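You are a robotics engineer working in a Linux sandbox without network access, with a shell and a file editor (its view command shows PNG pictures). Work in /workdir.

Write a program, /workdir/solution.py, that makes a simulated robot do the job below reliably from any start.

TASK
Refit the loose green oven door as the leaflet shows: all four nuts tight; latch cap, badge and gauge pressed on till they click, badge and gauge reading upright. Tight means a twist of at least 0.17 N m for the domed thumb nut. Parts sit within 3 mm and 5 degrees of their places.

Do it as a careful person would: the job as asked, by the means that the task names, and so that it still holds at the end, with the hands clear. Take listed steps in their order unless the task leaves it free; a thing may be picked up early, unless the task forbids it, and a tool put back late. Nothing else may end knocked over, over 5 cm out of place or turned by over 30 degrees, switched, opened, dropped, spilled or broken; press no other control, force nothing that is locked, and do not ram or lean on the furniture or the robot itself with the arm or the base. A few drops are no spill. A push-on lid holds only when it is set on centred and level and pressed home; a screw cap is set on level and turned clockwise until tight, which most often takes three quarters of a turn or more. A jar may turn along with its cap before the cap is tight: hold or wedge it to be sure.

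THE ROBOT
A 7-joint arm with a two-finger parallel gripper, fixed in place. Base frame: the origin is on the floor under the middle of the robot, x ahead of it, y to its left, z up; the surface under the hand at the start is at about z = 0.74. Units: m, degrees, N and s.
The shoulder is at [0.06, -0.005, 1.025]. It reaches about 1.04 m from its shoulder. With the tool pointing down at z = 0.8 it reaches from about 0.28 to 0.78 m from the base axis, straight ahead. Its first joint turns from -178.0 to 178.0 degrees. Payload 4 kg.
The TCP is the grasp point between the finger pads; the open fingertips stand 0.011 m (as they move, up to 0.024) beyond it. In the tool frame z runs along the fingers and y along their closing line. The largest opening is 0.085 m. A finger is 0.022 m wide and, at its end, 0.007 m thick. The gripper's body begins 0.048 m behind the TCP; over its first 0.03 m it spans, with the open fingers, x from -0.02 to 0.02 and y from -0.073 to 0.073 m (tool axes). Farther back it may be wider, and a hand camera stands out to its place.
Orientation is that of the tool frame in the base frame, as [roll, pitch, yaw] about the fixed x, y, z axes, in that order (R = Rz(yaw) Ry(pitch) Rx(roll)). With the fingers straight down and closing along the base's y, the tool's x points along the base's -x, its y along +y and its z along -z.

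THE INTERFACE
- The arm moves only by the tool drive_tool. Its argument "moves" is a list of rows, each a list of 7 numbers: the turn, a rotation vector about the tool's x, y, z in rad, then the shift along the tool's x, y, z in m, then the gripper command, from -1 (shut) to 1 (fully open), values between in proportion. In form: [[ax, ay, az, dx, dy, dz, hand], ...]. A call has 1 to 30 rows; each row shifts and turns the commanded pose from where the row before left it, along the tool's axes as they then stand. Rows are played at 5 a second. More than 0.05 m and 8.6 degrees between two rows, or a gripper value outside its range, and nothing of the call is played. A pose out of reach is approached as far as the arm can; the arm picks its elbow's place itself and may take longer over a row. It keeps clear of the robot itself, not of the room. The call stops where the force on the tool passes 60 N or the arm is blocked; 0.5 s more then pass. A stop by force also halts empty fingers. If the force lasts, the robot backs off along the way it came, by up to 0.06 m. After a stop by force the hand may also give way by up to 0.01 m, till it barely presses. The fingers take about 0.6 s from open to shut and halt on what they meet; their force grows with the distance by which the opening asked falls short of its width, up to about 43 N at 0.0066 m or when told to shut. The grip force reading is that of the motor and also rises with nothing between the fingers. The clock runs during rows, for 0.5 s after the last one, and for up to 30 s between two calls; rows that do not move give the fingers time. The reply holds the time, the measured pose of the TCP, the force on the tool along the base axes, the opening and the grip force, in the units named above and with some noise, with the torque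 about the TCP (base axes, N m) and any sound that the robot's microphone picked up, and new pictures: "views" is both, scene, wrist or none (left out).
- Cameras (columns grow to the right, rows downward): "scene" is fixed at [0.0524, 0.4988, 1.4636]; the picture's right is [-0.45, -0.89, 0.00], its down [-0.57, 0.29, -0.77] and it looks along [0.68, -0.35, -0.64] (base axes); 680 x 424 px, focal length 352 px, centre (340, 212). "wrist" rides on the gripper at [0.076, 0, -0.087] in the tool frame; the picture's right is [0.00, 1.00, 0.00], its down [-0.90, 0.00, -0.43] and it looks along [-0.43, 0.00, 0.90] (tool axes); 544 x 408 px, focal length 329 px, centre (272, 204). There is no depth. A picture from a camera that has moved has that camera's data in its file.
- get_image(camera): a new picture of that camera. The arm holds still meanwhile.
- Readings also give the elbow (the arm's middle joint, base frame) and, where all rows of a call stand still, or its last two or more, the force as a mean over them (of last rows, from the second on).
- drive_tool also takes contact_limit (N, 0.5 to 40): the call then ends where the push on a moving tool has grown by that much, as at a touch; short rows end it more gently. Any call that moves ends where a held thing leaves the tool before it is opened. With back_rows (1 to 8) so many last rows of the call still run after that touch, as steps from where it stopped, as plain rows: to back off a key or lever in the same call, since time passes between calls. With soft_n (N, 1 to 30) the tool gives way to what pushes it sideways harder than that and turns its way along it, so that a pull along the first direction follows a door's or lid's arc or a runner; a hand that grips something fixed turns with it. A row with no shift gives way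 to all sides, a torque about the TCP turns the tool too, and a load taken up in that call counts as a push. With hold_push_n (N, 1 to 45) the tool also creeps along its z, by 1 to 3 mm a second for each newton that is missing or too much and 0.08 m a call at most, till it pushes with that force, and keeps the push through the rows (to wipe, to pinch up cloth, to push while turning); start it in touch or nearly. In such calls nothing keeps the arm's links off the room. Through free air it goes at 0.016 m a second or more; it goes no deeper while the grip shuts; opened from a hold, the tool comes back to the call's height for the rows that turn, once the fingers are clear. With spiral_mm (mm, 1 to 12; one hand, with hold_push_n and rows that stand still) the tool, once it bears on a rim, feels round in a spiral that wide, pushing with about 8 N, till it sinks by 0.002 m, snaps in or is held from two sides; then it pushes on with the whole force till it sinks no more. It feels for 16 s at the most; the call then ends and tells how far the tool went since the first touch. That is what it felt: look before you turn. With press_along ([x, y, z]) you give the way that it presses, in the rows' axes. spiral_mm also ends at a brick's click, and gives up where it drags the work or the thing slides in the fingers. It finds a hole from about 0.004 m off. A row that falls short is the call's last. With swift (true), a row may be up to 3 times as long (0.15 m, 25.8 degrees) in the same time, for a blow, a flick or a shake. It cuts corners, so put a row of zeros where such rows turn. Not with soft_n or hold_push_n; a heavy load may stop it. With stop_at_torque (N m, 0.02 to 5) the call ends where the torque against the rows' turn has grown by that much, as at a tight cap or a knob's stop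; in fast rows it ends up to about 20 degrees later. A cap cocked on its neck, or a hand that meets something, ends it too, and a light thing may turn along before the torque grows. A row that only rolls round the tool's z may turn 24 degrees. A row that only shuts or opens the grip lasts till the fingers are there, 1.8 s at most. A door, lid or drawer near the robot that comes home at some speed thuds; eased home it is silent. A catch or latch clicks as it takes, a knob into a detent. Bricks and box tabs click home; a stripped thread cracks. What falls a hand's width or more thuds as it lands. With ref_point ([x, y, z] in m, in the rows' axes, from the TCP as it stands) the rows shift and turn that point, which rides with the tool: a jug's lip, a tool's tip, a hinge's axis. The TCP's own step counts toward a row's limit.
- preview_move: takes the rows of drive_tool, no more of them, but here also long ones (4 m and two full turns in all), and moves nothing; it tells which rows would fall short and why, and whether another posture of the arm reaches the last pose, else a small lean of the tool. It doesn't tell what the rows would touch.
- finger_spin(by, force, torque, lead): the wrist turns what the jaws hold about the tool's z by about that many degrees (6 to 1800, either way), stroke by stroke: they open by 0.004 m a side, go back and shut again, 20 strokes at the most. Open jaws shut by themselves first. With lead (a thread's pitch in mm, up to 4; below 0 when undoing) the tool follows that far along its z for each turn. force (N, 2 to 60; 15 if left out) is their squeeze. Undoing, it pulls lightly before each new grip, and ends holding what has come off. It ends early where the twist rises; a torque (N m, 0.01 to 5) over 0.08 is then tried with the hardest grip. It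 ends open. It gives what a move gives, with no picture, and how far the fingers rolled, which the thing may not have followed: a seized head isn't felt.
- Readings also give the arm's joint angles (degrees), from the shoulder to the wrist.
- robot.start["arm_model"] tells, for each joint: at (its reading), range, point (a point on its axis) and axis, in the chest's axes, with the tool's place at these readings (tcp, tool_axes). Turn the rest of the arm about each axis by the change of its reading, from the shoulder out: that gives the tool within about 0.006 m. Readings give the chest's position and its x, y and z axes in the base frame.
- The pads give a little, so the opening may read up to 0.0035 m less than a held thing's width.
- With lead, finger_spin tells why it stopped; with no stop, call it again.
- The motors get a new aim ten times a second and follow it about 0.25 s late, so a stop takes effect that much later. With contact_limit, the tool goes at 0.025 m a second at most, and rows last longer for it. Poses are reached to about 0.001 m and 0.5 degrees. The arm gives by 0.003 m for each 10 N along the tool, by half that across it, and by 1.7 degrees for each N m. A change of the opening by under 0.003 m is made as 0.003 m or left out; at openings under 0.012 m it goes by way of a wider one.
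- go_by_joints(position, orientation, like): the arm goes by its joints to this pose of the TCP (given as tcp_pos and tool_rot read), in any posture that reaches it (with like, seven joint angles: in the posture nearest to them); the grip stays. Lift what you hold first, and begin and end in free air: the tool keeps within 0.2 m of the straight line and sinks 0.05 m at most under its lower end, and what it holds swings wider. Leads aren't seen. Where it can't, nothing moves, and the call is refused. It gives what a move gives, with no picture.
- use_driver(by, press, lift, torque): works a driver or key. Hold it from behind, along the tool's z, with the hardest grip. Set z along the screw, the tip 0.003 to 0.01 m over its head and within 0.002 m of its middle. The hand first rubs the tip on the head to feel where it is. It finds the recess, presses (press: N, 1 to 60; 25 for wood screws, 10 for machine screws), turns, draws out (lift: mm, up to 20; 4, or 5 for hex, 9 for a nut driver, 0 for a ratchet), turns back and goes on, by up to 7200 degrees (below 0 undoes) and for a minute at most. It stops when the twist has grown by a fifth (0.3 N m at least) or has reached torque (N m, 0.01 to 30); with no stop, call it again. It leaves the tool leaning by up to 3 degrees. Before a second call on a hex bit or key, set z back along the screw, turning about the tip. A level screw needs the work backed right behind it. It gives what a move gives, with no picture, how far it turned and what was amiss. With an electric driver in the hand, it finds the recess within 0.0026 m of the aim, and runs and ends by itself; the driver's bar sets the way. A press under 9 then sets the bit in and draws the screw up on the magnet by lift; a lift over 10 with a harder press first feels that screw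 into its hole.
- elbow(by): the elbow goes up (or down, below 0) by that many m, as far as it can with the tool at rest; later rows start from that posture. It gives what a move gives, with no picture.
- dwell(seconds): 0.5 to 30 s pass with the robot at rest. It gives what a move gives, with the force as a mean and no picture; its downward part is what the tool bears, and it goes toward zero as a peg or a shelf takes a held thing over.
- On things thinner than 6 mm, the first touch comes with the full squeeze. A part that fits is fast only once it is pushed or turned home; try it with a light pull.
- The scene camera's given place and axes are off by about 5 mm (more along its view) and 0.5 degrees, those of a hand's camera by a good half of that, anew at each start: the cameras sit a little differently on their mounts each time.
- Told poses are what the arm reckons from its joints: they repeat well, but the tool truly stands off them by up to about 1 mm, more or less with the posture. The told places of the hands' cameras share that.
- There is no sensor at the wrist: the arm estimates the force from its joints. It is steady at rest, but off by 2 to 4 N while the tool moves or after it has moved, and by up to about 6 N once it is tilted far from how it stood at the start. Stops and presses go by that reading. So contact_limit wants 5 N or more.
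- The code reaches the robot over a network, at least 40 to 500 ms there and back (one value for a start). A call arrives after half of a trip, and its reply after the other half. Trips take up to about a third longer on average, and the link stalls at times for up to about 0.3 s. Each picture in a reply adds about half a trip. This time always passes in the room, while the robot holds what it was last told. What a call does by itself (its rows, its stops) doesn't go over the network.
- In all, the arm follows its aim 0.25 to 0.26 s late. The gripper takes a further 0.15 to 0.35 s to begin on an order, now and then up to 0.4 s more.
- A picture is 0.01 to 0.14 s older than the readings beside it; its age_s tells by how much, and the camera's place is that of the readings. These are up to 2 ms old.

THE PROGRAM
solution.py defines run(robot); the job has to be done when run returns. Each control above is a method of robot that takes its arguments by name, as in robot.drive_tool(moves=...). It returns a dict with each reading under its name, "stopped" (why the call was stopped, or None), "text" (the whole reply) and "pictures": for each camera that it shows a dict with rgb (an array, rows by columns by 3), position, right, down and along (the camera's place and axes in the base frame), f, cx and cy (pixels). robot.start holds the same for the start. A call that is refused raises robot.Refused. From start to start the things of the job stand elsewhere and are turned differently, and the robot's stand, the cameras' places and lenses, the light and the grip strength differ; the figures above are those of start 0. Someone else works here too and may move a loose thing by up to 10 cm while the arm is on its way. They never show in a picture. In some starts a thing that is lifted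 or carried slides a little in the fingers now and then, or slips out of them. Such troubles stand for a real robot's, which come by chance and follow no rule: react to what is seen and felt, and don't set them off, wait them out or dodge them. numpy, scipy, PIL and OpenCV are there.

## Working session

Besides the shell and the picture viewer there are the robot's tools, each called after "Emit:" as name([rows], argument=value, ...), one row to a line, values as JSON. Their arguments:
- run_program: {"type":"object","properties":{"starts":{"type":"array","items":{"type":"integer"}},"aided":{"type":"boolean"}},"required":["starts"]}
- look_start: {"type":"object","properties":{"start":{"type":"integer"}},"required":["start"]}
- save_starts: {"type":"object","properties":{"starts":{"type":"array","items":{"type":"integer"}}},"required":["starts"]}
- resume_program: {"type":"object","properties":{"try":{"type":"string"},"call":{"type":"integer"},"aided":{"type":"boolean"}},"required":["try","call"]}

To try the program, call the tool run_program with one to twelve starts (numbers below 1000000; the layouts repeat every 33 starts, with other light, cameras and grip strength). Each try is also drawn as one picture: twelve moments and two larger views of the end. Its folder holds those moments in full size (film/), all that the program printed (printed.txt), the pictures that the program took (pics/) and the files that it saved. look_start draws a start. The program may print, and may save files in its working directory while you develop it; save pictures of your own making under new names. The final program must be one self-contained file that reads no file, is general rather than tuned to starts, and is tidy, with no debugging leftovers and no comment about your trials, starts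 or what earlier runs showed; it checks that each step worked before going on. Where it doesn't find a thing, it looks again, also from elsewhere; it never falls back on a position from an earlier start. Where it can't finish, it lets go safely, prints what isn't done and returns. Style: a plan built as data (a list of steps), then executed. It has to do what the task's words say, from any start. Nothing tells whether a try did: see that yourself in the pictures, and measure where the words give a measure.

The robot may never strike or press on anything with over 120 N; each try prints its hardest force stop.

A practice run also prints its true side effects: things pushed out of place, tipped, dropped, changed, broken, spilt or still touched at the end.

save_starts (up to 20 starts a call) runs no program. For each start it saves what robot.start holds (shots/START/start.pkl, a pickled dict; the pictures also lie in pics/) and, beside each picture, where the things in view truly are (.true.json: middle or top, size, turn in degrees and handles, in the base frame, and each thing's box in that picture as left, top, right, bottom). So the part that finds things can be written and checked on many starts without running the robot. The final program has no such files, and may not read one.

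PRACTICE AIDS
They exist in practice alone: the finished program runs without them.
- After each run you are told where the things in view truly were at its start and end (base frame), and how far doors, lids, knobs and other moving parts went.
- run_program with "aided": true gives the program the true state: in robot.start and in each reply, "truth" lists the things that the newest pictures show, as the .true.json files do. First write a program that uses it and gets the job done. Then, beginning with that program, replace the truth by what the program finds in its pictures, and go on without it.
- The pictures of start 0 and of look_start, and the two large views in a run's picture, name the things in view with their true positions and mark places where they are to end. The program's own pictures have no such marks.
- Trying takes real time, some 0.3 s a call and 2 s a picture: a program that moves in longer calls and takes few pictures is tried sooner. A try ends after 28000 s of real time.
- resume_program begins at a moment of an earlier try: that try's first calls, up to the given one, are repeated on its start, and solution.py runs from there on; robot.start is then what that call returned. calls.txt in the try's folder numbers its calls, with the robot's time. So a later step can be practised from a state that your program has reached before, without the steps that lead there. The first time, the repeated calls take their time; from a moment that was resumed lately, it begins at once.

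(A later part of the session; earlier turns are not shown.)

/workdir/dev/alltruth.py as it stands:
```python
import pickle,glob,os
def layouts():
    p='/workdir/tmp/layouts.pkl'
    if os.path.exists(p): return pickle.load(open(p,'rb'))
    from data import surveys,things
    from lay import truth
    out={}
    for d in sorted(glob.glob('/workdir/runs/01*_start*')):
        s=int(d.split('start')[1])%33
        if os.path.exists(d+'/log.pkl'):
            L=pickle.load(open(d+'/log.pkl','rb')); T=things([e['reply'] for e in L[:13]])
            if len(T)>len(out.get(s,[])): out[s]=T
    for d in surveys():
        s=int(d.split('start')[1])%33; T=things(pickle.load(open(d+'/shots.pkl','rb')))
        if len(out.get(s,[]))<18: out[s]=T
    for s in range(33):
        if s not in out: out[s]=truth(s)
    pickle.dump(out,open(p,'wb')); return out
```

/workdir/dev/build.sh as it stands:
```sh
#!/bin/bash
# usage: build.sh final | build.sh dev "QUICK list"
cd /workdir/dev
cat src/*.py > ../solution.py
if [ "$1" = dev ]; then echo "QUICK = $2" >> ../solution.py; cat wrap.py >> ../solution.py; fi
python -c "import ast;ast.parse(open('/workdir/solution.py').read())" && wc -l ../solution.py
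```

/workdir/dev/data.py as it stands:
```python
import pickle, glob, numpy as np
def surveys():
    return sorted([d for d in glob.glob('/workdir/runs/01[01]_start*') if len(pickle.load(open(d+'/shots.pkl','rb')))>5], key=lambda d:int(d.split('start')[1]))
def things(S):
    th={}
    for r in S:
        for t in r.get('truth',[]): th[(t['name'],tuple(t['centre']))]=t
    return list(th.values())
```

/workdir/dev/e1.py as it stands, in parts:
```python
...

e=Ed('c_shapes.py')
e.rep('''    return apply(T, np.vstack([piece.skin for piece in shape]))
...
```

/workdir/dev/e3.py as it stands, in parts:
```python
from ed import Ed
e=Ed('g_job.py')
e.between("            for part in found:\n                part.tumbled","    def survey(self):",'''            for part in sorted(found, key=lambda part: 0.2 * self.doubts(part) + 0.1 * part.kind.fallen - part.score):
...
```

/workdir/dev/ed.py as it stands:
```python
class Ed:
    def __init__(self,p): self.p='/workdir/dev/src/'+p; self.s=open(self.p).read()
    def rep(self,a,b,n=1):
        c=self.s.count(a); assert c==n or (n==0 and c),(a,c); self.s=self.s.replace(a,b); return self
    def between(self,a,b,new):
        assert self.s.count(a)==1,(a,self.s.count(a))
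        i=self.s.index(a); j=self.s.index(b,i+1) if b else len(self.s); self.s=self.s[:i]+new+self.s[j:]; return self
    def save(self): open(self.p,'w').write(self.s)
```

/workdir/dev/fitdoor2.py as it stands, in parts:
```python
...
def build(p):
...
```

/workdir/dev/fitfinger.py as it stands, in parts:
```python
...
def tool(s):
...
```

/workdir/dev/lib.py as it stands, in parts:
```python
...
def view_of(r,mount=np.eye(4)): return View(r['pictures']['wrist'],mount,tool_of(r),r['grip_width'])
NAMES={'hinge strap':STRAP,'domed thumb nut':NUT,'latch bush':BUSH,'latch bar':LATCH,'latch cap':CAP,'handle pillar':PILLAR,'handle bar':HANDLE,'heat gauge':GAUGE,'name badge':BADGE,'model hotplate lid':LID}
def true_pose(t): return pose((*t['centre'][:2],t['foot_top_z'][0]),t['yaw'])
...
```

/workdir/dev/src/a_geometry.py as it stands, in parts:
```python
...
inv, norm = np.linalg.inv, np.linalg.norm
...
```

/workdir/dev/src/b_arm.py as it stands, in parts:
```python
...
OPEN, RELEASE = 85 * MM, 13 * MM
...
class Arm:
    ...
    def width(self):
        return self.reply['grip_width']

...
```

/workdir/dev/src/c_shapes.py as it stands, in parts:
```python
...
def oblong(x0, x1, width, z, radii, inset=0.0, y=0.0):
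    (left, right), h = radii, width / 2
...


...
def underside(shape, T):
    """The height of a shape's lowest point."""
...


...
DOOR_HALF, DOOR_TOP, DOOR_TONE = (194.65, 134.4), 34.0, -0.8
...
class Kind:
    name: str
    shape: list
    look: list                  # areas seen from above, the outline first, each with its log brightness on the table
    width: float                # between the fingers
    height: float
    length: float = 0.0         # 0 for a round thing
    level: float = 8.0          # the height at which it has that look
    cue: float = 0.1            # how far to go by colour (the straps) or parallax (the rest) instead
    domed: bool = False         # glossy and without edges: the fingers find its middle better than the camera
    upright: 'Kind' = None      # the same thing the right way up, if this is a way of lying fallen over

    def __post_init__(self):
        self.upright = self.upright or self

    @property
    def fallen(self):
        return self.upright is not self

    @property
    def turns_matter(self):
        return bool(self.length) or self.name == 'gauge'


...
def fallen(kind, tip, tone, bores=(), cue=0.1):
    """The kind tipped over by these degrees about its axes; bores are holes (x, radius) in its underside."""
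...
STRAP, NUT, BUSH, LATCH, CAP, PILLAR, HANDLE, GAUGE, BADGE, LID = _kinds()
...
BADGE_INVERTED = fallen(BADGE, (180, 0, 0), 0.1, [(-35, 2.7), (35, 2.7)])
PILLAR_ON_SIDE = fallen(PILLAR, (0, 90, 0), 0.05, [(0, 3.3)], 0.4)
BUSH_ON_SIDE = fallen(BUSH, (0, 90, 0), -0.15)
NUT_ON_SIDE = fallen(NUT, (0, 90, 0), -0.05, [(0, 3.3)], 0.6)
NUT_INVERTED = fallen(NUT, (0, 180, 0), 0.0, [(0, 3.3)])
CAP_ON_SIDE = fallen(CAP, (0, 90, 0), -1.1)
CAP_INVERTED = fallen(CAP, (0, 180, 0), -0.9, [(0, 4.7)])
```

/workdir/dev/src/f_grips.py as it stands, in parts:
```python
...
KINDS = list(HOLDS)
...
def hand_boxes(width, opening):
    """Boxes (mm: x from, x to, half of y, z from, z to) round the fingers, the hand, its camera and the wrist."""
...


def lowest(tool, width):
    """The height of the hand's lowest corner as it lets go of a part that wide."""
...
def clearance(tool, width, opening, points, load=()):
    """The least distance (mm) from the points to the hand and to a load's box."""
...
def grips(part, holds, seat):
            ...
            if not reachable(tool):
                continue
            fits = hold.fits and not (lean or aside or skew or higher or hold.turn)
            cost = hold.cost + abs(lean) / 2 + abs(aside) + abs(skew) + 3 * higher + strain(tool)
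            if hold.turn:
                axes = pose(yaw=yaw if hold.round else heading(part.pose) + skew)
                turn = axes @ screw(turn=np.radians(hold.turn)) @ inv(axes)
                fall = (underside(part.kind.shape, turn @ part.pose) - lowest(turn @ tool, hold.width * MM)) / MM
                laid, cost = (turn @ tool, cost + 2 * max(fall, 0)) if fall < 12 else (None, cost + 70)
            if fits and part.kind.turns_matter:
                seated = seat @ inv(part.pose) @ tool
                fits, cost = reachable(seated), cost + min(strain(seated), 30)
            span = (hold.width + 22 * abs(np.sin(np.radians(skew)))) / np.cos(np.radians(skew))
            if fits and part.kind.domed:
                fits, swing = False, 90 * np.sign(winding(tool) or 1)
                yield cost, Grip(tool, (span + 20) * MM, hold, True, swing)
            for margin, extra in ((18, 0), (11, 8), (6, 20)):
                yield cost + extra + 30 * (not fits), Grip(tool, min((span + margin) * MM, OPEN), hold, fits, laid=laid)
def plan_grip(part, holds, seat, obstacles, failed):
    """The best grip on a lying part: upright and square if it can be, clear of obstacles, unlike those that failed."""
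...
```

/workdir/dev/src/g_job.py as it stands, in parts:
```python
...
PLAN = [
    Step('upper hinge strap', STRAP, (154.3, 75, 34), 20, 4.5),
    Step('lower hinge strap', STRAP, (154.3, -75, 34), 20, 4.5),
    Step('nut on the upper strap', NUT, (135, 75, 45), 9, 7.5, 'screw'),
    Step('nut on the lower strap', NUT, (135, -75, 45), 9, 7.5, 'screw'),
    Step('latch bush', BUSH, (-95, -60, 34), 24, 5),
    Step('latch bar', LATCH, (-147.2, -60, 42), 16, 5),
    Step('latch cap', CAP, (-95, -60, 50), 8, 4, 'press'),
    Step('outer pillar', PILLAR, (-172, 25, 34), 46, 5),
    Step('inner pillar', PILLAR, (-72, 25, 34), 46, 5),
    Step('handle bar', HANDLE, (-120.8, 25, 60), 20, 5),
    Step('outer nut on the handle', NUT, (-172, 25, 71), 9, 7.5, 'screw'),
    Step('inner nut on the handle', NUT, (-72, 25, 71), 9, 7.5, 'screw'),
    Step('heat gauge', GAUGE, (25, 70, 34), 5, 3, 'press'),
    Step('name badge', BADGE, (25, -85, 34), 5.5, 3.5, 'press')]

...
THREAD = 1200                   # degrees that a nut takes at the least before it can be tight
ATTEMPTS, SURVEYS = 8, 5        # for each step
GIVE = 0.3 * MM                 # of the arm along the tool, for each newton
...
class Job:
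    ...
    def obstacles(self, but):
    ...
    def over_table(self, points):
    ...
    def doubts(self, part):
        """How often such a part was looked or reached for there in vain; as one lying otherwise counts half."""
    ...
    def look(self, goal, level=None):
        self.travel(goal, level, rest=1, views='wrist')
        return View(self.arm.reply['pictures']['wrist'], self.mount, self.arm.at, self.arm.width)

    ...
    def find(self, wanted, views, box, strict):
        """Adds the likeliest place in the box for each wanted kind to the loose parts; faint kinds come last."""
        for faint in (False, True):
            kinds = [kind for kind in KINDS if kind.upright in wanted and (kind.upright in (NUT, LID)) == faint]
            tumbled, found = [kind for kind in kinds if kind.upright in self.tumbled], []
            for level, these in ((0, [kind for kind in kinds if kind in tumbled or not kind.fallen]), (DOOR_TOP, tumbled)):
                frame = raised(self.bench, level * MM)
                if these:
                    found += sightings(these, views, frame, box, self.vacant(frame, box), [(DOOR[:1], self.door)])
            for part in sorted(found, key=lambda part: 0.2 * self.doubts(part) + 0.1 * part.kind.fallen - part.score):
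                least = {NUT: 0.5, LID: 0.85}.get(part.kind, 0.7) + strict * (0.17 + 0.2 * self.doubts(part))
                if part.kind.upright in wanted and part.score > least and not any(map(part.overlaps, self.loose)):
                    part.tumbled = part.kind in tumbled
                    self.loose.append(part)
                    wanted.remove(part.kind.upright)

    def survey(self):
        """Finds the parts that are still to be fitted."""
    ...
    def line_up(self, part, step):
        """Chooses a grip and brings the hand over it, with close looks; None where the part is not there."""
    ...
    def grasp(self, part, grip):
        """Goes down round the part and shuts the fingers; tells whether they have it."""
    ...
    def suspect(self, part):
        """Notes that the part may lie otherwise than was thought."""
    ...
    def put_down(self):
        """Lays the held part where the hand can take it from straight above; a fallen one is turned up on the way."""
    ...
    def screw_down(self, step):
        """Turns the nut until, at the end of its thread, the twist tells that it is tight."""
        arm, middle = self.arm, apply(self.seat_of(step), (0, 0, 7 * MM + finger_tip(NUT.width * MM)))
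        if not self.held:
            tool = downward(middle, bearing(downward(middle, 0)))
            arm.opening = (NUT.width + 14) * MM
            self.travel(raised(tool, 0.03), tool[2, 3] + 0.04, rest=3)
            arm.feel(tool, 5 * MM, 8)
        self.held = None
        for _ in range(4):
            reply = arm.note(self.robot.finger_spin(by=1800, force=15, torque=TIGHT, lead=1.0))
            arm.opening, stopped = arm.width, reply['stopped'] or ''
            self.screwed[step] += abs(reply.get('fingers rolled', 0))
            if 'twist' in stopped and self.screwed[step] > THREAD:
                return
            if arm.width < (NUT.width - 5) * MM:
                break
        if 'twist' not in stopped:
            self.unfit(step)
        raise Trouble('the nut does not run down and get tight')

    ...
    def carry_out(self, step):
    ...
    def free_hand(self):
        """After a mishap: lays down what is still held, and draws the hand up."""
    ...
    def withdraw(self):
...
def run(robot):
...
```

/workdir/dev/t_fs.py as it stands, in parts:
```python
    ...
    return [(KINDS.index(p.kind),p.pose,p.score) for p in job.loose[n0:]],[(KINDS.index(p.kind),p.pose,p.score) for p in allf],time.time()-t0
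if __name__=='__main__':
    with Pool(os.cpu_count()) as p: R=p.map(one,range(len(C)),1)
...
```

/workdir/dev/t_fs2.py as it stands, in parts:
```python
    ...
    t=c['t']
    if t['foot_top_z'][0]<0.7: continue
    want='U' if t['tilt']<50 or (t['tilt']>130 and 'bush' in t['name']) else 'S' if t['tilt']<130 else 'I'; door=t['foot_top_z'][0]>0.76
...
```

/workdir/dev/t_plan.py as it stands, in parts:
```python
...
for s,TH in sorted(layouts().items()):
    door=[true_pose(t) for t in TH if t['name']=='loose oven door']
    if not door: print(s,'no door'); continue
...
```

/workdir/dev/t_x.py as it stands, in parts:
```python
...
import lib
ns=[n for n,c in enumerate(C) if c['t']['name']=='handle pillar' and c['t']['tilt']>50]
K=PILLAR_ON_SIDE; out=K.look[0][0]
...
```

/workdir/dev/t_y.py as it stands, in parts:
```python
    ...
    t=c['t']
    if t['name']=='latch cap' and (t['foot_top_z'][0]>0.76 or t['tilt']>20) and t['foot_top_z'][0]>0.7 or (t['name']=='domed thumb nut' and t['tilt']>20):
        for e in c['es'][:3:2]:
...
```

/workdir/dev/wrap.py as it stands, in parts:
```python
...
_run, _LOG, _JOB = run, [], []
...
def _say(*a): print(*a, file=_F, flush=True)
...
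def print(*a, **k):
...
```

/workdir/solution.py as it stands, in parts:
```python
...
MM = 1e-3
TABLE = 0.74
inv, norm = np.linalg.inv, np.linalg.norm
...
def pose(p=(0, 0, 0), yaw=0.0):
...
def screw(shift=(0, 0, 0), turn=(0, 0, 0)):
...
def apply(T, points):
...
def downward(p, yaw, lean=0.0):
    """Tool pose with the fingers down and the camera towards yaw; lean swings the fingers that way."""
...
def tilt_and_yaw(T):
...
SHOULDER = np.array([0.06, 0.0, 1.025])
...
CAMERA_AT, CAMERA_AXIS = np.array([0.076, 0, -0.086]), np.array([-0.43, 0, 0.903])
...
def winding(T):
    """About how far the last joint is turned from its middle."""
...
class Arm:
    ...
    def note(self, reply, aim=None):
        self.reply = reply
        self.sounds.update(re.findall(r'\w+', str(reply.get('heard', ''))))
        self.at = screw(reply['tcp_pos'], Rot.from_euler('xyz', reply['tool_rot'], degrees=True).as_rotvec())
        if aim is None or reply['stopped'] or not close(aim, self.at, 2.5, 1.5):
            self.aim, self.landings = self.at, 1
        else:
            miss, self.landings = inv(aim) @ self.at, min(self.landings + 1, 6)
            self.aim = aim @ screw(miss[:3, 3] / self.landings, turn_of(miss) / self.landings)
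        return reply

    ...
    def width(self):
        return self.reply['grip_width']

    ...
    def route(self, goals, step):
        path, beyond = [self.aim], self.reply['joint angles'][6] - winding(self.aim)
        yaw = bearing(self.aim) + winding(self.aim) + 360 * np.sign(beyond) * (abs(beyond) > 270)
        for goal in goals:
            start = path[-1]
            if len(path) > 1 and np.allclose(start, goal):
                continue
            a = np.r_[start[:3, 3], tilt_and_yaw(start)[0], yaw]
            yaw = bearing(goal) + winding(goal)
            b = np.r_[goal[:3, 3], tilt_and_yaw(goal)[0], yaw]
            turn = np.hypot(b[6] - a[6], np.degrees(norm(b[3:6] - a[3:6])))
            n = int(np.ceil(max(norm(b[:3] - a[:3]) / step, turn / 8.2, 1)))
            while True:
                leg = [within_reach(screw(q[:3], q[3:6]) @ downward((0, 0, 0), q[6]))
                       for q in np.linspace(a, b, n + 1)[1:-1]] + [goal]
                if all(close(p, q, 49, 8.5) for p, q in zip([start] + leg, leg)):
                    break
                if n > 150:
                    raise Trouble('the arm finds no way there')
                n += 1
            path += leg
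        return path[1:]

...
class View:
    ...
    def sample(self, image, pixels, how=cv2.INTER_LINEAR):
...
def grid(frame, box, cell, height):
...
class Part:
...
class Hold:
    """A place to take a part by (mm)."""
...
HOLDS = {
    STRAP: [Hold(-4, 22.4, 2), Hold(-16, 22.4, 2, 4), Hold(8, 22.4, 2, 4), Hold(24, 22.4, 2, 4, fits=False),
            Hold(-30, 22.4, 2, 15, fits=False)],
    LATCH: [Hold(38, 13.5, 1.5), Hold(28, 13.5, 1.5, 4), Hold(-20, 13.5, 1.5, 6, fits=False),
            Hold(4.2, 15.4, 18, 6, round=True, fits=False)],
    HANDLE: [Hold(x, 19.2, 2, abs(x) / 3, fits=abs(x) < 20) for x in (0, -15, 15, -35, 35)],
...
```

```bash
cd /workdir/dev; cat > e4.py <<'E'
from ed import Ed
e=Ed('c_shapes.py')
e.rep("PILLAR_ON_SIDE = fallen(PILLAR, (0, 90, 0), 0.05, [(0, 3.3)], 0.4)\n","PILLAR_ON_SIDE = fallen(PILLAR, (0, 90, 0), -0.2, [(0, 3.3)], 0.35)\nPILLAR_ON_SIDE.look.append((oblong(-13, 13, 10, 0, (1, 1)), 0.3))\n")
e.save()
e=Ed('g_job.py')
e.rep("""                least = {NUT: 0.5, LID: 0.85}.get(part.kind, 0.7) + strict * (0.17 + 0.2 * self.doubts(part))
""","""                least = {NUT: 0.5, LID: 0.85}.get(part.kind, 0.58 if part.kind in tumbled else 0.7)
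                least += strict * (0.17 + 0.2 * self.doubts(part))
""")
e.save()
E
python e4.py
cat > exp4.py <<'E'

# ======== sabotage experiment
import random
_NAMES={'hinge strap':STRAP,'domed thumb nut':NUT,'latch bush':BUSH,'latch bar':LATCH,'latch cap':CAP,'handle pillar':PILLAR,'handle bar':HANDLE,'heat gauge':GAUGE,'name badge':BADGE}
_FORM = {v: k for k, v in list(globals().items()) if isinstance(v, Kind)}
_rec, _find, _put = Job.recognise, Job.find, Job.put_down
def _truth(job, part):
    T = [t for t in job.arm.reply.get('truth', []) if _NAMES.get(t['name']) is part.kind.upright]
    t = min(T, key=lambda t: norm(np.array(t['centre'][:2]) - part.pose[:2, 3]), default=None)
    return t and 'true tilt %d z %d off %.1f' % (t['tilt'], t['foot_top_z'][0] * 1000 - 740, norm(np.array(t['centre'][:2]) - part.pose[:2, 3]) * 1000)
def _new_rec(self, part, view):
    before, T = part.kind, part.pose; ok = _rec(self, part, view)
    _LOG[-1]['rec'] = (_FORM[before], T, _FORM[part.kind], part.pose, part.tumbled, ok)
    if part.tumbled or not ok: _say('   REC', _FORM[before], '->', _FORM[part.kind], ok, _truth(self, part))
    return ok
def _new_find(self, wanted, views, box, strict):
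    n = len(self.loose); _find(self, wanted, views, box, strict)
    if self.tumbled or strict: _say('   FIND', strict, [(_FORM[p.kind], round(p.score, 2), p.on_door, _truth(self, p)) for p in self.loose[n:] if strict or p.tumbled])
def _new_put(self):
    part, g = self.held, self.grip; k = part.kind; _put(self)
    _say('   PUT', _FORM[k], '->', _FORM[part.kind], 'grip tilt %.0f' % np.degrees(norm(tilt_and_yaw(g.tool)[0])), 'end tilt %.0f' % np.degrees(norm(tilt_and_yaw(self.arm.at)[0])), 'door' if part.on_door else 'table')
Job.recognise, Job.find, Job.put_down = _new_rec, _new_find, _new_put
def _sabotage(job, step, mode, rng):
    def spots(part, obstacles):
        door = mode == 'door' or rng.random() < 0.15
        P = grid(job.bench, (-170, 170, -110, 110) if door else (-400, 400, -170, 260), 15, DOOR_TOP * door).reshape(-1, 3)
        if not door: P = P[job.over_table(P)]
        ob = obstacles[obstacles[:, 2] > P[0, 2] + 0.003]
        P = P[(cKDTree(ob[:, :2]).query(P[:, :2])[0] > 0.028) & (norm((P - SHOULDER)[:, :2], axis=1) < 0.68)]
        return P[rng.sample(range(len(P)), min(5, len(P)))]
    kind = step.kind
    side = {NUT: NUT_ON_SIDE, CAP: CAP_ON_SIDE, PILLAR: PILLAR_ON_SIDE, BUSH: BUSH_ON_SIDE}.get(kind)
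    stages = [(kind, HOLDS[kind])] if mode == 'door' else [(kind, [Hold(0, HOLDS[kind][0].width, 7 if kind is PILLAR else 1.5, round=True, turn=(0, p, 0), becomes=side) for p in (90, -90)])]
    if mode == 'inv': stages.append((side, [Hold(2, HOLDS[kind][0].width, 2, turn=(0, 88, 0), becomes={NUT: NUT_INVERTED, CAP: CAP_INVERTED}[kind])]))
    part = max([p for p in job.loose if p.kind is kind], key=lambda p: p.score)
    for k, holds in stages:
        keep = HOLDS[k]; HOLDS[k] = holds
        try: grip = job.line_up(part, step)
        finally: HOLDS[k] = keep
        if not grip or not grip.hold.width or not job.grasp(part, grip): return _say('   SAB no grip')
        job.resting_places = spots
        try: job.put_down()
        finally: del job.resting_places
    job.suspect(part); job.lose(part, part.pose[:3, 3] + (rng.uniform(-.03, .03), rng.uniform(-.03, .03), 0))
    _say('   SAB done', mode)
def _run(robot):
    job = Job(robot); job.find_door(); job.survey(); rng = random.Random(int(job.door[0, 3] * 1e5))
    for k, modes in ((0, ['door', None, None]), (2, ['side', 'inv', 'inv']), (4, ['door', 'side', None]), (5, ['door', None]), (6, ['side', 'inv', 'door']), (7, ['side']), (8, ['side', None]), (9, [None, 'door'])):
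        step = job.step = PLAN[k]; mode = rng.choice(modes)
        if (k == 2 and PLAN[0] not in job.fitted) or (k in (5, 6, 9) and PLAN[k - 1] not in job.fitted): continue
        _say('==== SAB', k, mode)
        try:
            if mode: _sabotage(job, step, mode, rng)
        except (Trouble, robot.Refused, ValueError) as e:
            _say('   SAB trouble', e)
            try: job.free_hand()
            except Trouble as e: _say('   SAB trouble', e)
        try: job.carry_out(step)
        except Trouble as e: print('FAILED', k, mode, e); job.held = None; job.lost_at = None
    job.withdraw()
E
sed -i 's/^ATTEMPTS, SURVEYS = 8, 5 /ATTEMPTS, SURVEYS = 8, 5 /' src/g_job.py
./build.sh dev "[2,3,10,11]"; cat exp4.py >> ../solution.py; echo "ATTEMPTS, SURVEYS = 3, 2" >> ../solution.py; python -m pyflakes ../solution.py 2>/dev/null | head; cat > mock.py <<'E'
# a kinematic stand-in for the robot: runs the program's logic with vision stubbed out by the truth
import sys, random
sys.path.insert(0,'/workdir/dev')
from alltruth import layouts
src=open('/workdir/solution.py').read(); G={'__name__':'sol'}; exec(compile(src,'solution.py','exec'),G); globals().update({k:v for k,v in G.items() if not k.startswith('__')})
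NAMES={'hinge strap':STRAP,'domed thumb nut':NUT,'latch bush':BUSH,'latch bar':LATCH,'latch cap':CAP,'handle pillar':PILLAR,'handle bar':HANDLE,'heat gauge':GAUGE,'name badge':BADGE,'model hotplate lid':LID}
tp=lambda t: pose((*t['centre'][:2],t['foot_top_z'][0]),t['yaw'])
TH=layouts()[int(sys.argv[1])]
class R:
    class Refused(Exception): pass
    def __init__(s): s.T=downward((.45,0,1.05),0); s.w=.085; s.t=0; s.start=s.rep()
    def rep(s,**k):
        pic=dict(rgb=np.zeros((408,544,3),np.uint8),f=329,cx=272,cy=204,position=apply(s.T,CAMERA_AT),right=s.T[:3,1],down=s.T[:3,:3]@(-.903,0,-.43),along=s.T[:3,:3]@CAMERA_AXIS)
        return {'t':s.t,'tcp_pos':s.T[:3,3].tolist(),'tool_rot':Rot.from_matrix(s.T[:3,:3]).as_euler('xyz',degrees=True).tolist(),'force':[0,0,0],'grip_width':s.w,'stopped':None,'joint angles':[0,0,0,0,0,0,winding(s.T)],'pictures':{'wrist':pic} if k.pop('pic',0) else {},'heard':'snap',**k}
    def drive_tool(s,moves,**k):
        assert len(moves)<=30
        for m in moves:
            assert norm(m[:3])<np.radians(8.6) and norm(m[3:6])<.05,m
            s.T=s.T@screw(m[3:6],m[:3]); s.t+=.2; s.w=(m[6]+1)/2*.085
            assert G['lowest'](s.T,max(s.w-.013,0.01))>TABLE-.012,('low',G['lowest'](s.T,s.w))
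        j=G['_JOB'][0]
        if s.w<.001:
            f=sys._getframe(1)
            while f and f.f_code.co_name!='shut_on': f=f.f_back
            s.w=(f.f_locals['grip'] if f else j.grip).hold.width*MM
        return s.rep(pic='views' in k)
    def go_by_joints(s,position,orientation,like): s.T=screw(position,Rot.from_euler('xyz',orientation,degrees=True).as_rotvec()); return s.rep()
    def finger_spin(s,**k): s.w=.032; return s.rep(**{'stopped':'twist','fingers rolled':2150})
def find_door(self):
    self.door=self.bench=[tp(t) for t in TH if t['name']=='loose oven door'][0]
    self.leaflet=([tp(t)@pose((0,-.0965,0)) for t in TH if t['name']=='leaflet']+[self.door@pose((0,.18,0))])[0]
    self.loose=[Part(NAMES[t['name']],tp(t)) for t in TH if t['name'] in NAMES]
Job.find_door=find_door; Job.survey=lambda self:None
_lose=Job.lose
def lose(self,part,place): self.gone=part; _lose(self,part,place)
Job.lose=lose; Job.find=lambda self,*a,**k:self.loose.append(self.gone)
G['_fit']=lambda shape,T,*a,**k:(T,.5); G['_read']=lambda k,T,v:(T,.8)
run(R())
E
cd /workdir/tmp; for s in 1 4; do time python ../dev/mock.py $s; grep -v "^  #\|fit " log.txt | cut -c1-150 | grep -v REC; done
```

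```text
1658 ../solution.pyTraceback (most recent call last):
  File "/workdir/tmp/../dev/mock.py", line 5, in <module>
    src=open('/workdir/solution.py').read(); G={'__name__':'sol'}; exec(compile(src,'solution.py','exec'),G); globals().update({k:v for k,v in G.items() if not k.startswith('__')})
                                                                   ~~~~^^^^^^^^^^^^^^^^^^^^^^^^^^^^^^^^^^^^^
  File "solution.py", line 370, in <module>
    @dataclass(eq=False)
     ~~~~~~~~~^^^^^^^^^^
    return _process_class(cls, init, repr, eq, order, unsafe_hash,
                          frozen, match_args, kw_only, slots,
                          weakref_slot)
    and _is_type(type, cls, dataclasses, dataclasses.KW_ONLY,
        ~~~~~~~~^^^^^^^^^^^^^^^^^^^^^^^^^^^^^^^^^^^^^^^^^^^^^
                 _is_kw_only))):
                 ^^^^^^^^^^^^
    ns = sys.modules.get(cls.__module__).__dict__
         ^^^^^^^^^^^^^^^^^^^^^^^^^^^^^^^^^^^^^^^^
AttributeError: 'NoneType' object has no attribute '__dict__'. Did you mean: '__dir__'?

real	0m0.484s
user	0m0.709s
sys	0m0.060s
grep: log.txt: No such file or directory
Traceback (most recent call last):
  File "/workdir/tmp/../dev/mock.py", line 5, in <module>
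    src=open('/workdir/solution.py').read(); G={'__name__':'sol'}; exec(compile(src,'solution.py','exec'),G); globals().update({k:v for k,v in G.items() if not k.startswith('__')})
                                                                   ~~~~^^^^^^^^^^^^^^^^^^^^^^^^^^^^^^^^^^^^^
  File "solution.py", line 370, in <module>
    @dataclass(eq=False)
     ~~~~~~~~~^^^^^^^^^^
AttributeError: 'NoneType' object has no attribute '__dict__'. Did you mean: '__dir__'?

real	0m0.381s
user	0m0.536s
sys	0m0.065s
grep: log.txt: No such file or directory
```

```bash
cd /workdir/dev; sed -i "s/    upright: 'Kind' = None      #/    upright: object = None      #/" src/c_shapes.py; cat > bx.sh <<'E'
#!/bin/bash
cd /workdir/dev; ./build.sh dev "[2,3,10,11]"; cat $1 >> ../solution.py; echo "$2" >> ../solution.py
E
chmod +x bx.sh; ./bx.sh exp4.py "ATTEMPTS, SURVEYS = 3, 2"; cd /workdir/tmp; for s in 1 4; do time python ../dev/mock.py $s; grep -v "^  #\|fit " log.txt | cut -c1-150 | grep -v REC; done
```

```text
1658 ../solution.py
==== SAB 0 None
== 0 upper hinge strap real 0
==== SAB 2 inv
   PUT NUT -> NUT_ON_SIDE grip tilt 20 end tilt 70 door
   PUT NUT_ON_SIDE -> NUT_INVERTED grip tilt 20 end tilt 68 table
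   SAB done inv
== 2 nut on the upper strap real 2
   PUT NUT_INVERTED -> NUT_ON_SIDE grip tilt 20 end tilt 70 table
   PUT NUT_ON_SIDE -> NUT grip tilt 10 end tilt 70 table
==== SAB 4 door
   PUT BUSH -> BUSH grip tilt 0 end tilt 0 door
   SAB done door
== 4 latch bush real 4
==== SAB 5 door
   PUT LATCH -> LATCH grip tilt 0 end tilt 0 door
   SAB done door
== 5 latch bar real 5
==== SAB 6 inv
   PUT CAP -> CAP_ON_SIDE grip tilt 20 end tilt 70 table
   PUT CAP_ON_SIDE -> CAP_INVERTED grip tilt 15 end tilt 73 table
   SAB done inv
== 6 latch cap real 8
   PUT CAP_INVERTED -> CAP_ON_SIDE grip tilt 20 end tilt 70 table
   PUT CAP_ON_SIDE -> CAP grip tilt 10 end tilt 70 table
==== SAB 7 side
   PUT PILLAR -> PILLAR_ON_SIDE grip tilt 20 end tilt 70 table
   SAB done side
== 7 outer pillar real 11
   PUT PILLAR_ON_SIDE -> PILLAR grip tilt 15 end tilt 70 table
==== SAB 8 None
== 8 inner pillar real 12
==== SAB 9 door
   PUT HANDLE -> HANDLE grip tilt 0 end tilt 0 door
   SAB done door
== 9 handle bar real 13
real 14
==== SAB 0 door
   PUT STRAP -> STRAP grip tilt 0 end tilt 0 door
   SAB done door
== 0 upper hinge strap real 1
==== SAB 2 inv
   PUT NUT -> NUT_ON_SIDE grip tilt 20 end tilt 70 table
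   PUT NUT_ON_SIDE -> NUT_INVERTED grip tilt 40 end tilt 48 table
   SAB done inv
== 2 nut on the upper strap real 3
   PUT NUT_INVERTED -> NUT_ON_SIDE grip tilt 20 end tilt 70 table
   PUT NUT_ON_SIDE -> NUT grip tilt 10 end tilt 70 table
==== SAB 4 door
   PUT BUSH -> BUSH grip tilt 0 end tilt 0 door
   SAB done door
== 4 latch bush real 6
==== SAB 5 None
== 5 latch bar real 6
==== SAB 6 inv
   PUT CAP -> CAP_ON_SIDE grip tilt 20 end tilt 70 table
   PUT CAP_ON_SIDE -> CAP_INVERTED grip tilt 20 end tilt 68 table
   SAB done inv
== 6 latch cap real 8
   PUT CAP_INVERTED -> CAP_ON_SIDE grip tilt 20 end tilt 70 table
   PUT CAP_ON_SIDE -> CAP grip tilt 10 end tilt 70 table
==== SAB 7 side
   PUT PILLAR -> PILLAR_ON_SIDE grip tilt 20 end tilt 70 table
   SAB done side
== 7 outer pillar real 11
   PUT PILLAR_ON_SIDE -> PILLAR grip tilt 15 end tilt 70 table
==== SAB 8 None
== 8 inner pillar real 12
==== SAB 9 None
== 9 handle bar real 12
real 13
real	0m14.108s
user	0m14.176s
sys	0m0.088s

real	0m13.275s
user	0m13.378s
sys	0m0.072s
```

```bash
cd /workdir/dev; python - <<'E'
from ed import Ed
e=Ed('f_grips.py')
e.between('def lowest(tool','def clearance(','''def lowest(tool, width):
    """The height of the hand's lowest corner as it lets go of a part that wide, less a margin behind the fingers."""
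    boxes, (x, y, z, height) = hand_boxes(width, width + RELEASE) * MM, tool[2]
    corners = (boxes[:, :2] * x).min(1) - boxes[:, 2] * abs(y) + (boxes[:, 3:] * z).min(1)
    return height + min(corners[:4].min(), corners[4:].min() - 14 * MM)


''')
e.save()
E
./bx.sh exp4.py "ATTEMPTS, SURVEYS = 3, 2"; cd /workdir/tmp; for s in 1 13; do python ../dev/mock.py $s; grep  "PUT\|!!\|trouble" log.txt | cut -c1-150; done; cd ../dev; cat > t_x.py <<'E'
from lib import *
for k in KINDS[10:]:
    p=Part(k,pose((0.5,-0.1,TABLE),20))
    g=plan_grip(p,HOLDS[k],np.eye(4),np.zeros((0,3)),[])
    ih=inv(g.tool)@p.pose
    print(k.name,k.width.round(1),k.height.round(1),g.hold,'\n    tilt',np.degrees(norm(tilt_and_yaw(g.tool)[0])).round(),g.laid is not None and (np.degrees(norm(tilt_and_yaw(g.laid)[0])).round(),'fall',round(1000*(underside(k.shape,g.laid@ih)-lowest(g.laid,g.hold.width*MM)),1)),'low at grip',round((lowest(g.tool,g.hold.width*MM)-TABLE)*1000,1)) if 1 else 0
E
python t_x.py | sed 's/Hold(.*//'
```

```text
1659 ../solution.py
   PUT NUT -> NUT_ON_SIDE grip tilt 25 end tilt 65 door
   PUT NUT_ON_SIDE -> NUT_INVERTED grip tilt 25 end tilt 63 table
   PUT NUT_INVERTED -> NUT_ON_SIDE grip tilt 30 end tilt 60 table
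   PUT NUT_ON_SIDE -> NUT grip tilt 20 end tilt 60 table
   PUT BUSH -> BUSH grip tilt 0 end tilt 0 door
   PUT LATCH -> LATCH grip tilt 0 end tilt 0 door
   PUT CAP -> CAP_ON_SIDE grip tilt 30 end tilt 60 table
   PUT CAP_ON_SIDE -> CAP_INVERTED grip tilt 25 end tilt 63 table
   PUT CAP_INVERTED -> CAP_ON_SIDE grip tilt 30 end tilt 60 table
   PUT CAP_ON_SIDE -> CAP grip tilt 20 end tilt 60 table
   PUT PILLAR -> PILLAR_ON_SIDE grip tilt 30 end tilt 60 table
   PUT PILLAR_ON_SIDE -> PILLAR grip tilt 20 end tilt 65 table
   PUT HANDLE -> HANDLE grip tilt 0 end tilt 0 door
   PUT STRAP -> STRAP grip tilt 0 end tilt 0 door
   PUT NUT -> NUT_ON_SIDE grip tilt 30 end tilt 60 table
   PUT NUT_ON_SIDE -> NUT_INVERTED grip tilt 25 end tilt 63 table
   PUT NUT_INVERTED -> NUT_ON_SIDE grip tilt 30 end tilt 60 table
   PUT NUT_ON_SIDE -> NUT grip tilt 20 end tilt 60 table
   PUT LATCH -> LATCH grip tilt 0 end tilt 0 door
   PUT CAP -> CAP_ON_SIDE grip tilt 30 end tilt 60 table
   PUT CAP_ON_SIDE -> CAP_INVERTED grip tilt 25 end tilt 63 table
   PUT CAP_INVERTED -> CAP_ON_SIDE grip tilt 30 end tilt 60 table
   PUT CAP_ON_SIDE -> CAP grip tilt 15 end tilt 65 table
   PUT PILLAR -> PILLAR_ON_SIDE grip tilt 30 end tilt 60 door
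   PUT PILLAR_ON_SIDE -> PILLAR grip tilt 20 end tilt 65 table
   PUT HANDLE -> HANDLE grip tilt 0 end tilt 0 door
hinge strap 11.3 30.0 
    tilt 0.0 (np.float64(50.0), 'fall', np.float64(1.3)) low at grip 17.0
hinge strap 11.3 30.0 
    tilt 0.0 (np.float64(50.0), 'fall', np.float64(1.3)) low at grip 17.0
handle bar 10.5 19.2 
    tilt 0.0 (np.float64(50.0), 'fall', np.float64(-0.8)) low at grip 10.0
badge 9.7 28.0 
    tilt 0.0 (np.float64(50.0), 'fall', np.float64(0.9)) low at grip 18.0
badge 28.0 9.7 
    tilt 15.0 (np.float64(90.0), 'fall', np.float64(-16.1)) low at grip 1.5
pillar 19.6 19.6 
    tilt 20.0 (np.float64(65.0), 'fall', np.float64(1.1)) low at grip 1.5
latch bush 21.4 21.4 
    tilt 15.0 (np.float64(60.0), 'fall', np.float64(5.8)) low at grip 1.5
nut 24.8 24.8 
    tilt 20.0 (np.float64(60.0), 'fall', np.float64(6.0)) low at grip 2.0
latch cap 22.0 22.0 
    tilt 20.0 (np.float64(60.0), 'fall', np.float64(6.5)) low at grip 2.0
nut 24.8 18.0 
       [ -0.2, -12.4,  12.4],
       [  3. , -10.6,  12.4],
       [  6.6,  -6.6,  12.4],
       [  9. ,  -2.6,  12.4],
       [  9. ,   2.6,  12.4],
       [  6.6,   6.6,  12.4],
       [  3. ,  10.6,  12.4],
       [ -0.2,  12.4,  12.4],
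       [ -9. ,  12.3,  12.4]]), -0.05)], width=np.float64(24.8), height=np.float64(24.8), length=np.float64(18.000000000000004), level=17, cue=0.6, domed=False, upright=Kind(name='nut', shape=[<lib.Lump object at 0x7ffb03be5310>], look=[(array([[ 1.25000000e+01,  0.00000000e+00,  0.00000000e+00],
       [ 1.22598160e+01,  2.43862903e+00,  0.00000000e+00],
       [ 1.15484942e+01,  4.78354290e+00,  0.00000000e+00],
       [ 1.03933702e+01,  6.94462791e+00,  0.00000000e+00],
       [ 8.83883476e+00,  8.83883476e+00,  0.00000000e+00],
       [ 6.94462791e+00,  1.03933702e+01,  0.00000000e+00],
       [ 4.78354290e+00,  1.15484942e+01,  0.00000000e+00],
       [ 2.43862903e+00,  1.22598160e+01,  0.00000000e+00],
       [ 7.65404249e-16,  1.25000000e+01,  0.00000000e+00],
       [-2.43862903e+00,  1.22598160e+01,  0.00000000e+00],
       [-4.78354290e+00,  1.15484942e+01,  0.00000000e+00],
       [-6.94462791e+00,  1.03933702e+01,  0.00000000e+00],
       [-8.83883476e+00,  8.83883476e+00,  0.00000000e+00],
       [-1.03933702e+01,  6.94462791e+00,  0.00000000e+00],
       [-1.15484942e+01,  4.78354290e+00,  0.00000000e+00],
       [-1.22598160e+01,  2.43862903e+00,  0.00000000e+00],
       [-1.25000000e+01,  1.53080850e-15,  0.00000000e+00],
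       [-1.22598160e+01, -2.43862903e+00,  0.00000000e+00],
       [-1.15484942e+01, -4.78354290e+00,  0.00000000e+00],
       [-1.03933702e+01, -6.94462791e+00,  0.00000000e+00],
       [-8.83883476e+00, -8.83883476e+00,  0.00000000e+00],
       [-6.94462791e+00, -1.03933702e+01,  0.00000000e+00],
       [-4.78354290e+00, -1.15484942e+01,  0.00000000e+00],
       [-2.43862903e+00, -1.22598160e+01,  0.00000000e+00],
       [-2.29621275e-15, -1.25000000e+01,  0.00000000e+00],
       [ 2.43862903e+00, -1.22598160e+01,  0.00000000e+00],
       [ 4.78354290e+00, -1.15484942e+01,  0.00000000e+00],
       [ 6.94462791e+00, -1.03933702e+01,  0.00000000e+00],
       [ 8.83883476e+00, -8.83883476e+00,  0.00000000e+00],
       [ 1.03933702e+01, -6.94462791e+00,  0.00000000e+00],
       [ 1.15484942e+01, -4.78354290e+00,  0.00000000e+00],
       [ 1.22598160e+01, -2.43862903e+00,  0.00000000e+00]]), -0.17), (array([[ 1.00000000e+01,  0.00000000e+00,  0.00000000e+00],
       [ 9.80785280e+00,  1.95090322e+00,  0.00000000e+00],
       [ 9.23879533e+00,  3.82683432e+00,  0.00000000e+00],
       [ 8.31469612e+00,  5.55570233e+00,  0.00000000e+00],
       [ 7.07106781e+00,  7.07106781e+00,  0.00000000e+00],
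       [ 5.55570233e+00,  8.31469612e+00,  0.00000000e+00],
       [ 3.82683432e+00,  9.23879533e+00,  0.00000000e+00],
       [ 1.95090322e+00,  9.80785280e+00,  0.00000000e+00],
       [ 6.12323400e-16,  1.00000000e+01,  0.00000000e+00],
       [-1.95090322e+00,  9.80785280e+00,  0.00000000e+00],
       [-3.82683432e+00,  9.23879533e+00,  0.00000000e+00],
       [-5.55570233e+00,  8.31469612e+00,  0.00000000e+00],
       [-7.07106781e+00,  7.07106781e+00,  0.00000000e+00],
       [-8.31469612e+00,  5.55570233e+00,  0.00000000e+00],
       [-9.23879533e+00,  3.82683432e+00,  0.00000000e+00],
       [-9.80785280e+00,  1.95090322e+00,  0.00000000e+00],
       [-1.00000000e+01,  1.22464680e-15,  0.00000000e+00],
       [-9.80785280e+00, -1.95090322e+00,  0.00000000e+00],
       [-9.23879533e+00, -3.82683432e+00,  0.00000000e+00],
       [-8.31469612e+00, -5.55570233e+00,  0.00000000e+00],
       [-7.07106781e+00, -7.07106781e+00,  0.00000000e+00],
       [-5.55570233e+00, -8.31469612e+00,  0.00000000e+00],
       [-3.82683432e+00, -9.23879533e+00,  0.00000000e+00],
       [-1.95090322e+00, -9.80785280e+00,  0.00000000e+00],
       [-1.83697020e-15, -1.00000000e+01,  0.00000000e+00],
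       [ 1.95090322e+00, -9.80785280e+00,  0.00000000e+00],
       [ 3.82683432e+00, -9.23879533e+00,  0.00000000e+00],
       [ 5.55570233e+00, -8.31469612e+00,  0.00000000e+00],
       [ 7.07106781e+00, -7.07106781e+00,  0.00000000e+00],
       [ 8.31469612e+00, -5.55570233e+00,  0.00000000e+00],
       [ 9.23879533e+00, -3.82683432e+00,  0.00000000e+00],
       [ 9.80785280e+00, -1.95090322e+00,  0.00000000e+00]]), -0.07), (array([[ 7.50000000e+00,  0.00000000e+00,  0.00000000e+00],
       [ 7.35588960e+00,  1.46317742e+00,  0.00000000e+00],
       [ 6.92909649e+00,  2.87012574e+00,  0.00000000e+00],
       [ 6.23602209e+00,  4.16677675e+00,  0.00000000e+00],
       [ 5.30330086e+00,  5.30330086e+00,  0.00000000e+00],
       [ 4.16677675e+00,  6.23602209e+00,  0.00000000e+00],
       [ 2.87012574e+00,  6.92909649e+00,  0.00000000e+00],
       [ 1.46317742e+00,  7.35588960e+00,  0.00000000e+00],
       [ 4.59242550e-16,  7.50000000e+00,  0.00000000e+00],
       [-1.46317742e+00,  7.35588960e+00,  0.00000000e+00],
       [-2.87012574e+00,  6.92909649e+00,  0.00000000e+00],
       [-4.16677675e+00,  6.23602209e+00,  0.00000000e+00],
       [-5.30330086e+00,  5.30330086e+00,  0.00000000e+00],
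       [-6.23602209e+00,  4.16677675e+00,  0.00000000e+00],
       [-6.92909649e+00,  2.87012574e+00,  0.00000000e+00],
       [-7.35588960e+00,  1.46317742e+00,  0.00000000e+00],
       [-7.50000000e+00,  9.18485099e-16,  0.00000000e+00],
       [-7.35588960e+00, -1.46317742e+00,  0.00000000e+00],
       [-6.92909649e+00, -2.87012574e+00,  0.00000000e+00],
       [-6.23602209e+00, -4.16677675e+00,  0.00000000e+00],
       [-5.30330086e+00, -5.30330086e+00,  0.00000000e+00],
       [-4.16677675e+00, -6.23602209e+00,  0.00000000e+00],
       [-2.87012574e+00, -6.92909649e+00,  0.00000000e+00],
       [-1.46317742e+00, -7.35588960e+00,  0.00000000e+00],
       [-1.37772765e-15, -7.50000000e+00,  0.00000000e+00],
       [ 1.46317742e+00, -7.35588960e+00,  0.00000000e+00],
       [ 2.87012574e+00, -6.92909649e+00,  0.00000000e+00],
       [ 4.16677675e+00, -6.23602209e+00,  0.00000000e+00],
       [ 5.30330086e+00, -5.30330086e+00,  0.00000000e+00],
       [ 6.23602209e+00, -4.16677675e+00,  0.00000000e+00],
       [ 6.92909649e+00, -2.87012574e+00,  0.00000000e+00],
       [ 7.35588960e+00, -1.46317742e+00,  0.00000000e+00]]), 0.05)], width=24.2, height=18, length=0.0, level=8.0, cue=0.6, domed=True, upright=...))) 
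    tilt 30.0 (np.float64(60.0), 'fall', np.float64(3.9)) low at grip 7.0
latch cap 22.0 15.0 
       [  3. , -11. ,  11. ],
       [  6.4,  -7.2,  11. ],
       [  7.5,  -2. ,  11. ],
       [  7.5,   2. ,  11. ],
       [  6.4,   7.2,  11. ],
       [  3. ,  11. ,  11. ],
       [ -7.5,  10.9,  11. ]]), -1.1)], width=np.float64(22.0), height=np.float64(22.0), length=np.float64(15.000000000000002), level=15, cue=0.1, domed=False, upright=Kind(name='latch cap', shape=[<lib.Lump object at 0x7ffb03c00050>], look=[(array([[ 1.13000000e+01,  0.00000000e+00,  0.00000000e+00],
       [ 1.10828737e+01,  2.20452064e+00,  0.00000000e+00],
       [ 1.04398387e+01,  4.32432279e+00,  0.00000000e+00],
       [ 9.39560662e+00,  6.27794363e+00,  0.00000000e+00],
       [ 7.99030663e+00,  7.99030663e+00,  0.00000000e+00],
       [ 6.27794363e+00,  9.39560662e+00,  0.00000000e+00],
       [ 4.32432279e+00,  1.04398387e+01,  0.00000000e+00],
       [ 2.20452064e+00,  1.10828737e+01,  0.00000000e+00],
       [ 6.91925442e-16,  1.13000000e+01,  0.00000000e+00],
       [-2.20452064e+00,  1.10828737e+01,  0.00000000e+00],
       [-4.32432279e+00,  1.04398387e+01,  0.00000000e+00],
       [-6.27794363e+00,  9.39560662e+00,  0.00000000e+00],
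       [-7.99030663e+00,  7.99030663e+00,  0.00000000e+00],
       [-9.39560662e+00,  6.27794363e+00,  0.00000000e+00],
       [-1.04398387e+01,  4.32432279e+00,  0.00000000e+00],
       [-1.10828737e+01,  2.20452064e+00,  0.00000000e+00],
       [-1.13000000e+01,  1.38385088e-15,  0.00000000e+00],
       [-1.10828737e+01, -2.20452064e+00,  0.00000000e+00],
       [-1.04398387e+01, -4.32432279e+00,  0.00000000e+00],
       [-9.39560662e+00, -6.27794363e+00,  0.00000000e+00],
       [-7.99030663e+00, -7.99030663e+00,  0.00000000e+00],
       [-6.27794363e+00, -9.39560662e+00,  0.00000000e+00],
       [-4.32432279e+00, -1.04398387e+01,  0.00000000e+00],
       [-2.20452064e+00, -1.10828737e+01,  0.00000000e+00],
       [-2.07577632e-15, -1.13000000e+01,  0.00000000e+00],
       [ 2.20452064e+00, -1.10828737e+01,  0.00000000e+00],
       [ 4.32432279e+00, -1.04398387e+01,  0.00000000e+00],
       [ 6.27794363e+00, -9.39560662e+00,  0.00000000e+00],
       [ 7.99030663e+00, -7.99030663e+00,  0.00000000e+00],
       [ 9.39560662e+00, -6.27794363e+00,  0.00000000e+00],
       [ 1.04398387e+01, -4.32432279e+00,  0.00000000e+00],
       [ 1.10828737e+01, -2.20452064e+00,  0.00000000e+00]]), -1.1)], width=22, height=15, length=0.0, level=8.0, cue=0.1, domed=True, upright=...))) 
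    tilt 30.0 (np.float64(60.0), 'fall', np.float64(5.3)) low at grip 5.0
```

```bash
cd /workdir/dev; python - <<'E'
from ed import Ed
e=Ed('f_grips.py')
e.rep("""                laid, cost = (turn @ tool, cost + 2 * max(fall, 0)) if fall < 12 else (None, cost + 70)
""","""                laid = turn @ tool if fall < 12 else None
                cost += 90 if laid is None else 2 * max(fall, 0) + 15 * norm(tilt_and_yaw(laid)[0]) ** 2
""")
e.save()
E
./bx.sh exp4.py "ATTEMPTS, SURVEYS = 3, 2"; cd /workdir/tmp; python ../dev/mock.py 7; grep  "PUT\|!!\|trouble" log.txt | cut -c1-150
```

```text
1660 ../solution.py
   PUT STRAP -> STRAP grip tilt 0 end tilt 0 door
   PUT NUT -> NUT_ON_SIDE grip tilt 35 end tilt 55 table
   PUT NUT_ON_SIDE -> NUT_INVERTED grip tilt 45 end tilt 43 table
   PUT NUT_INVERTED -> NUT_ON_SIDE grip tilt 45 end tilt 45 table
   PUT NUT_ON_SIDE -> NUT grip tilt 15 end tilt 65 table
   PUT BUSH -> BUSH_ON_SIDE grip tilt 30 end tilt 60 door
   PUT BUSH_ON_SIDE -> BUSH grip tilt 45 end tilt 30 table
   PUT CAP -> CAP grip tilt 15 end tilt 15 door
   PUT PILLAR -> PILLAR_ON_SIDE grip tilt 35 end tilt 55 table
   PUT PILLAR_ON_SIDE -> PILLAR grip tilt 20 end tilt 65 table
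   PUT HANDLE -> HANDLE grip tilt 0 end tilt 0 door
```

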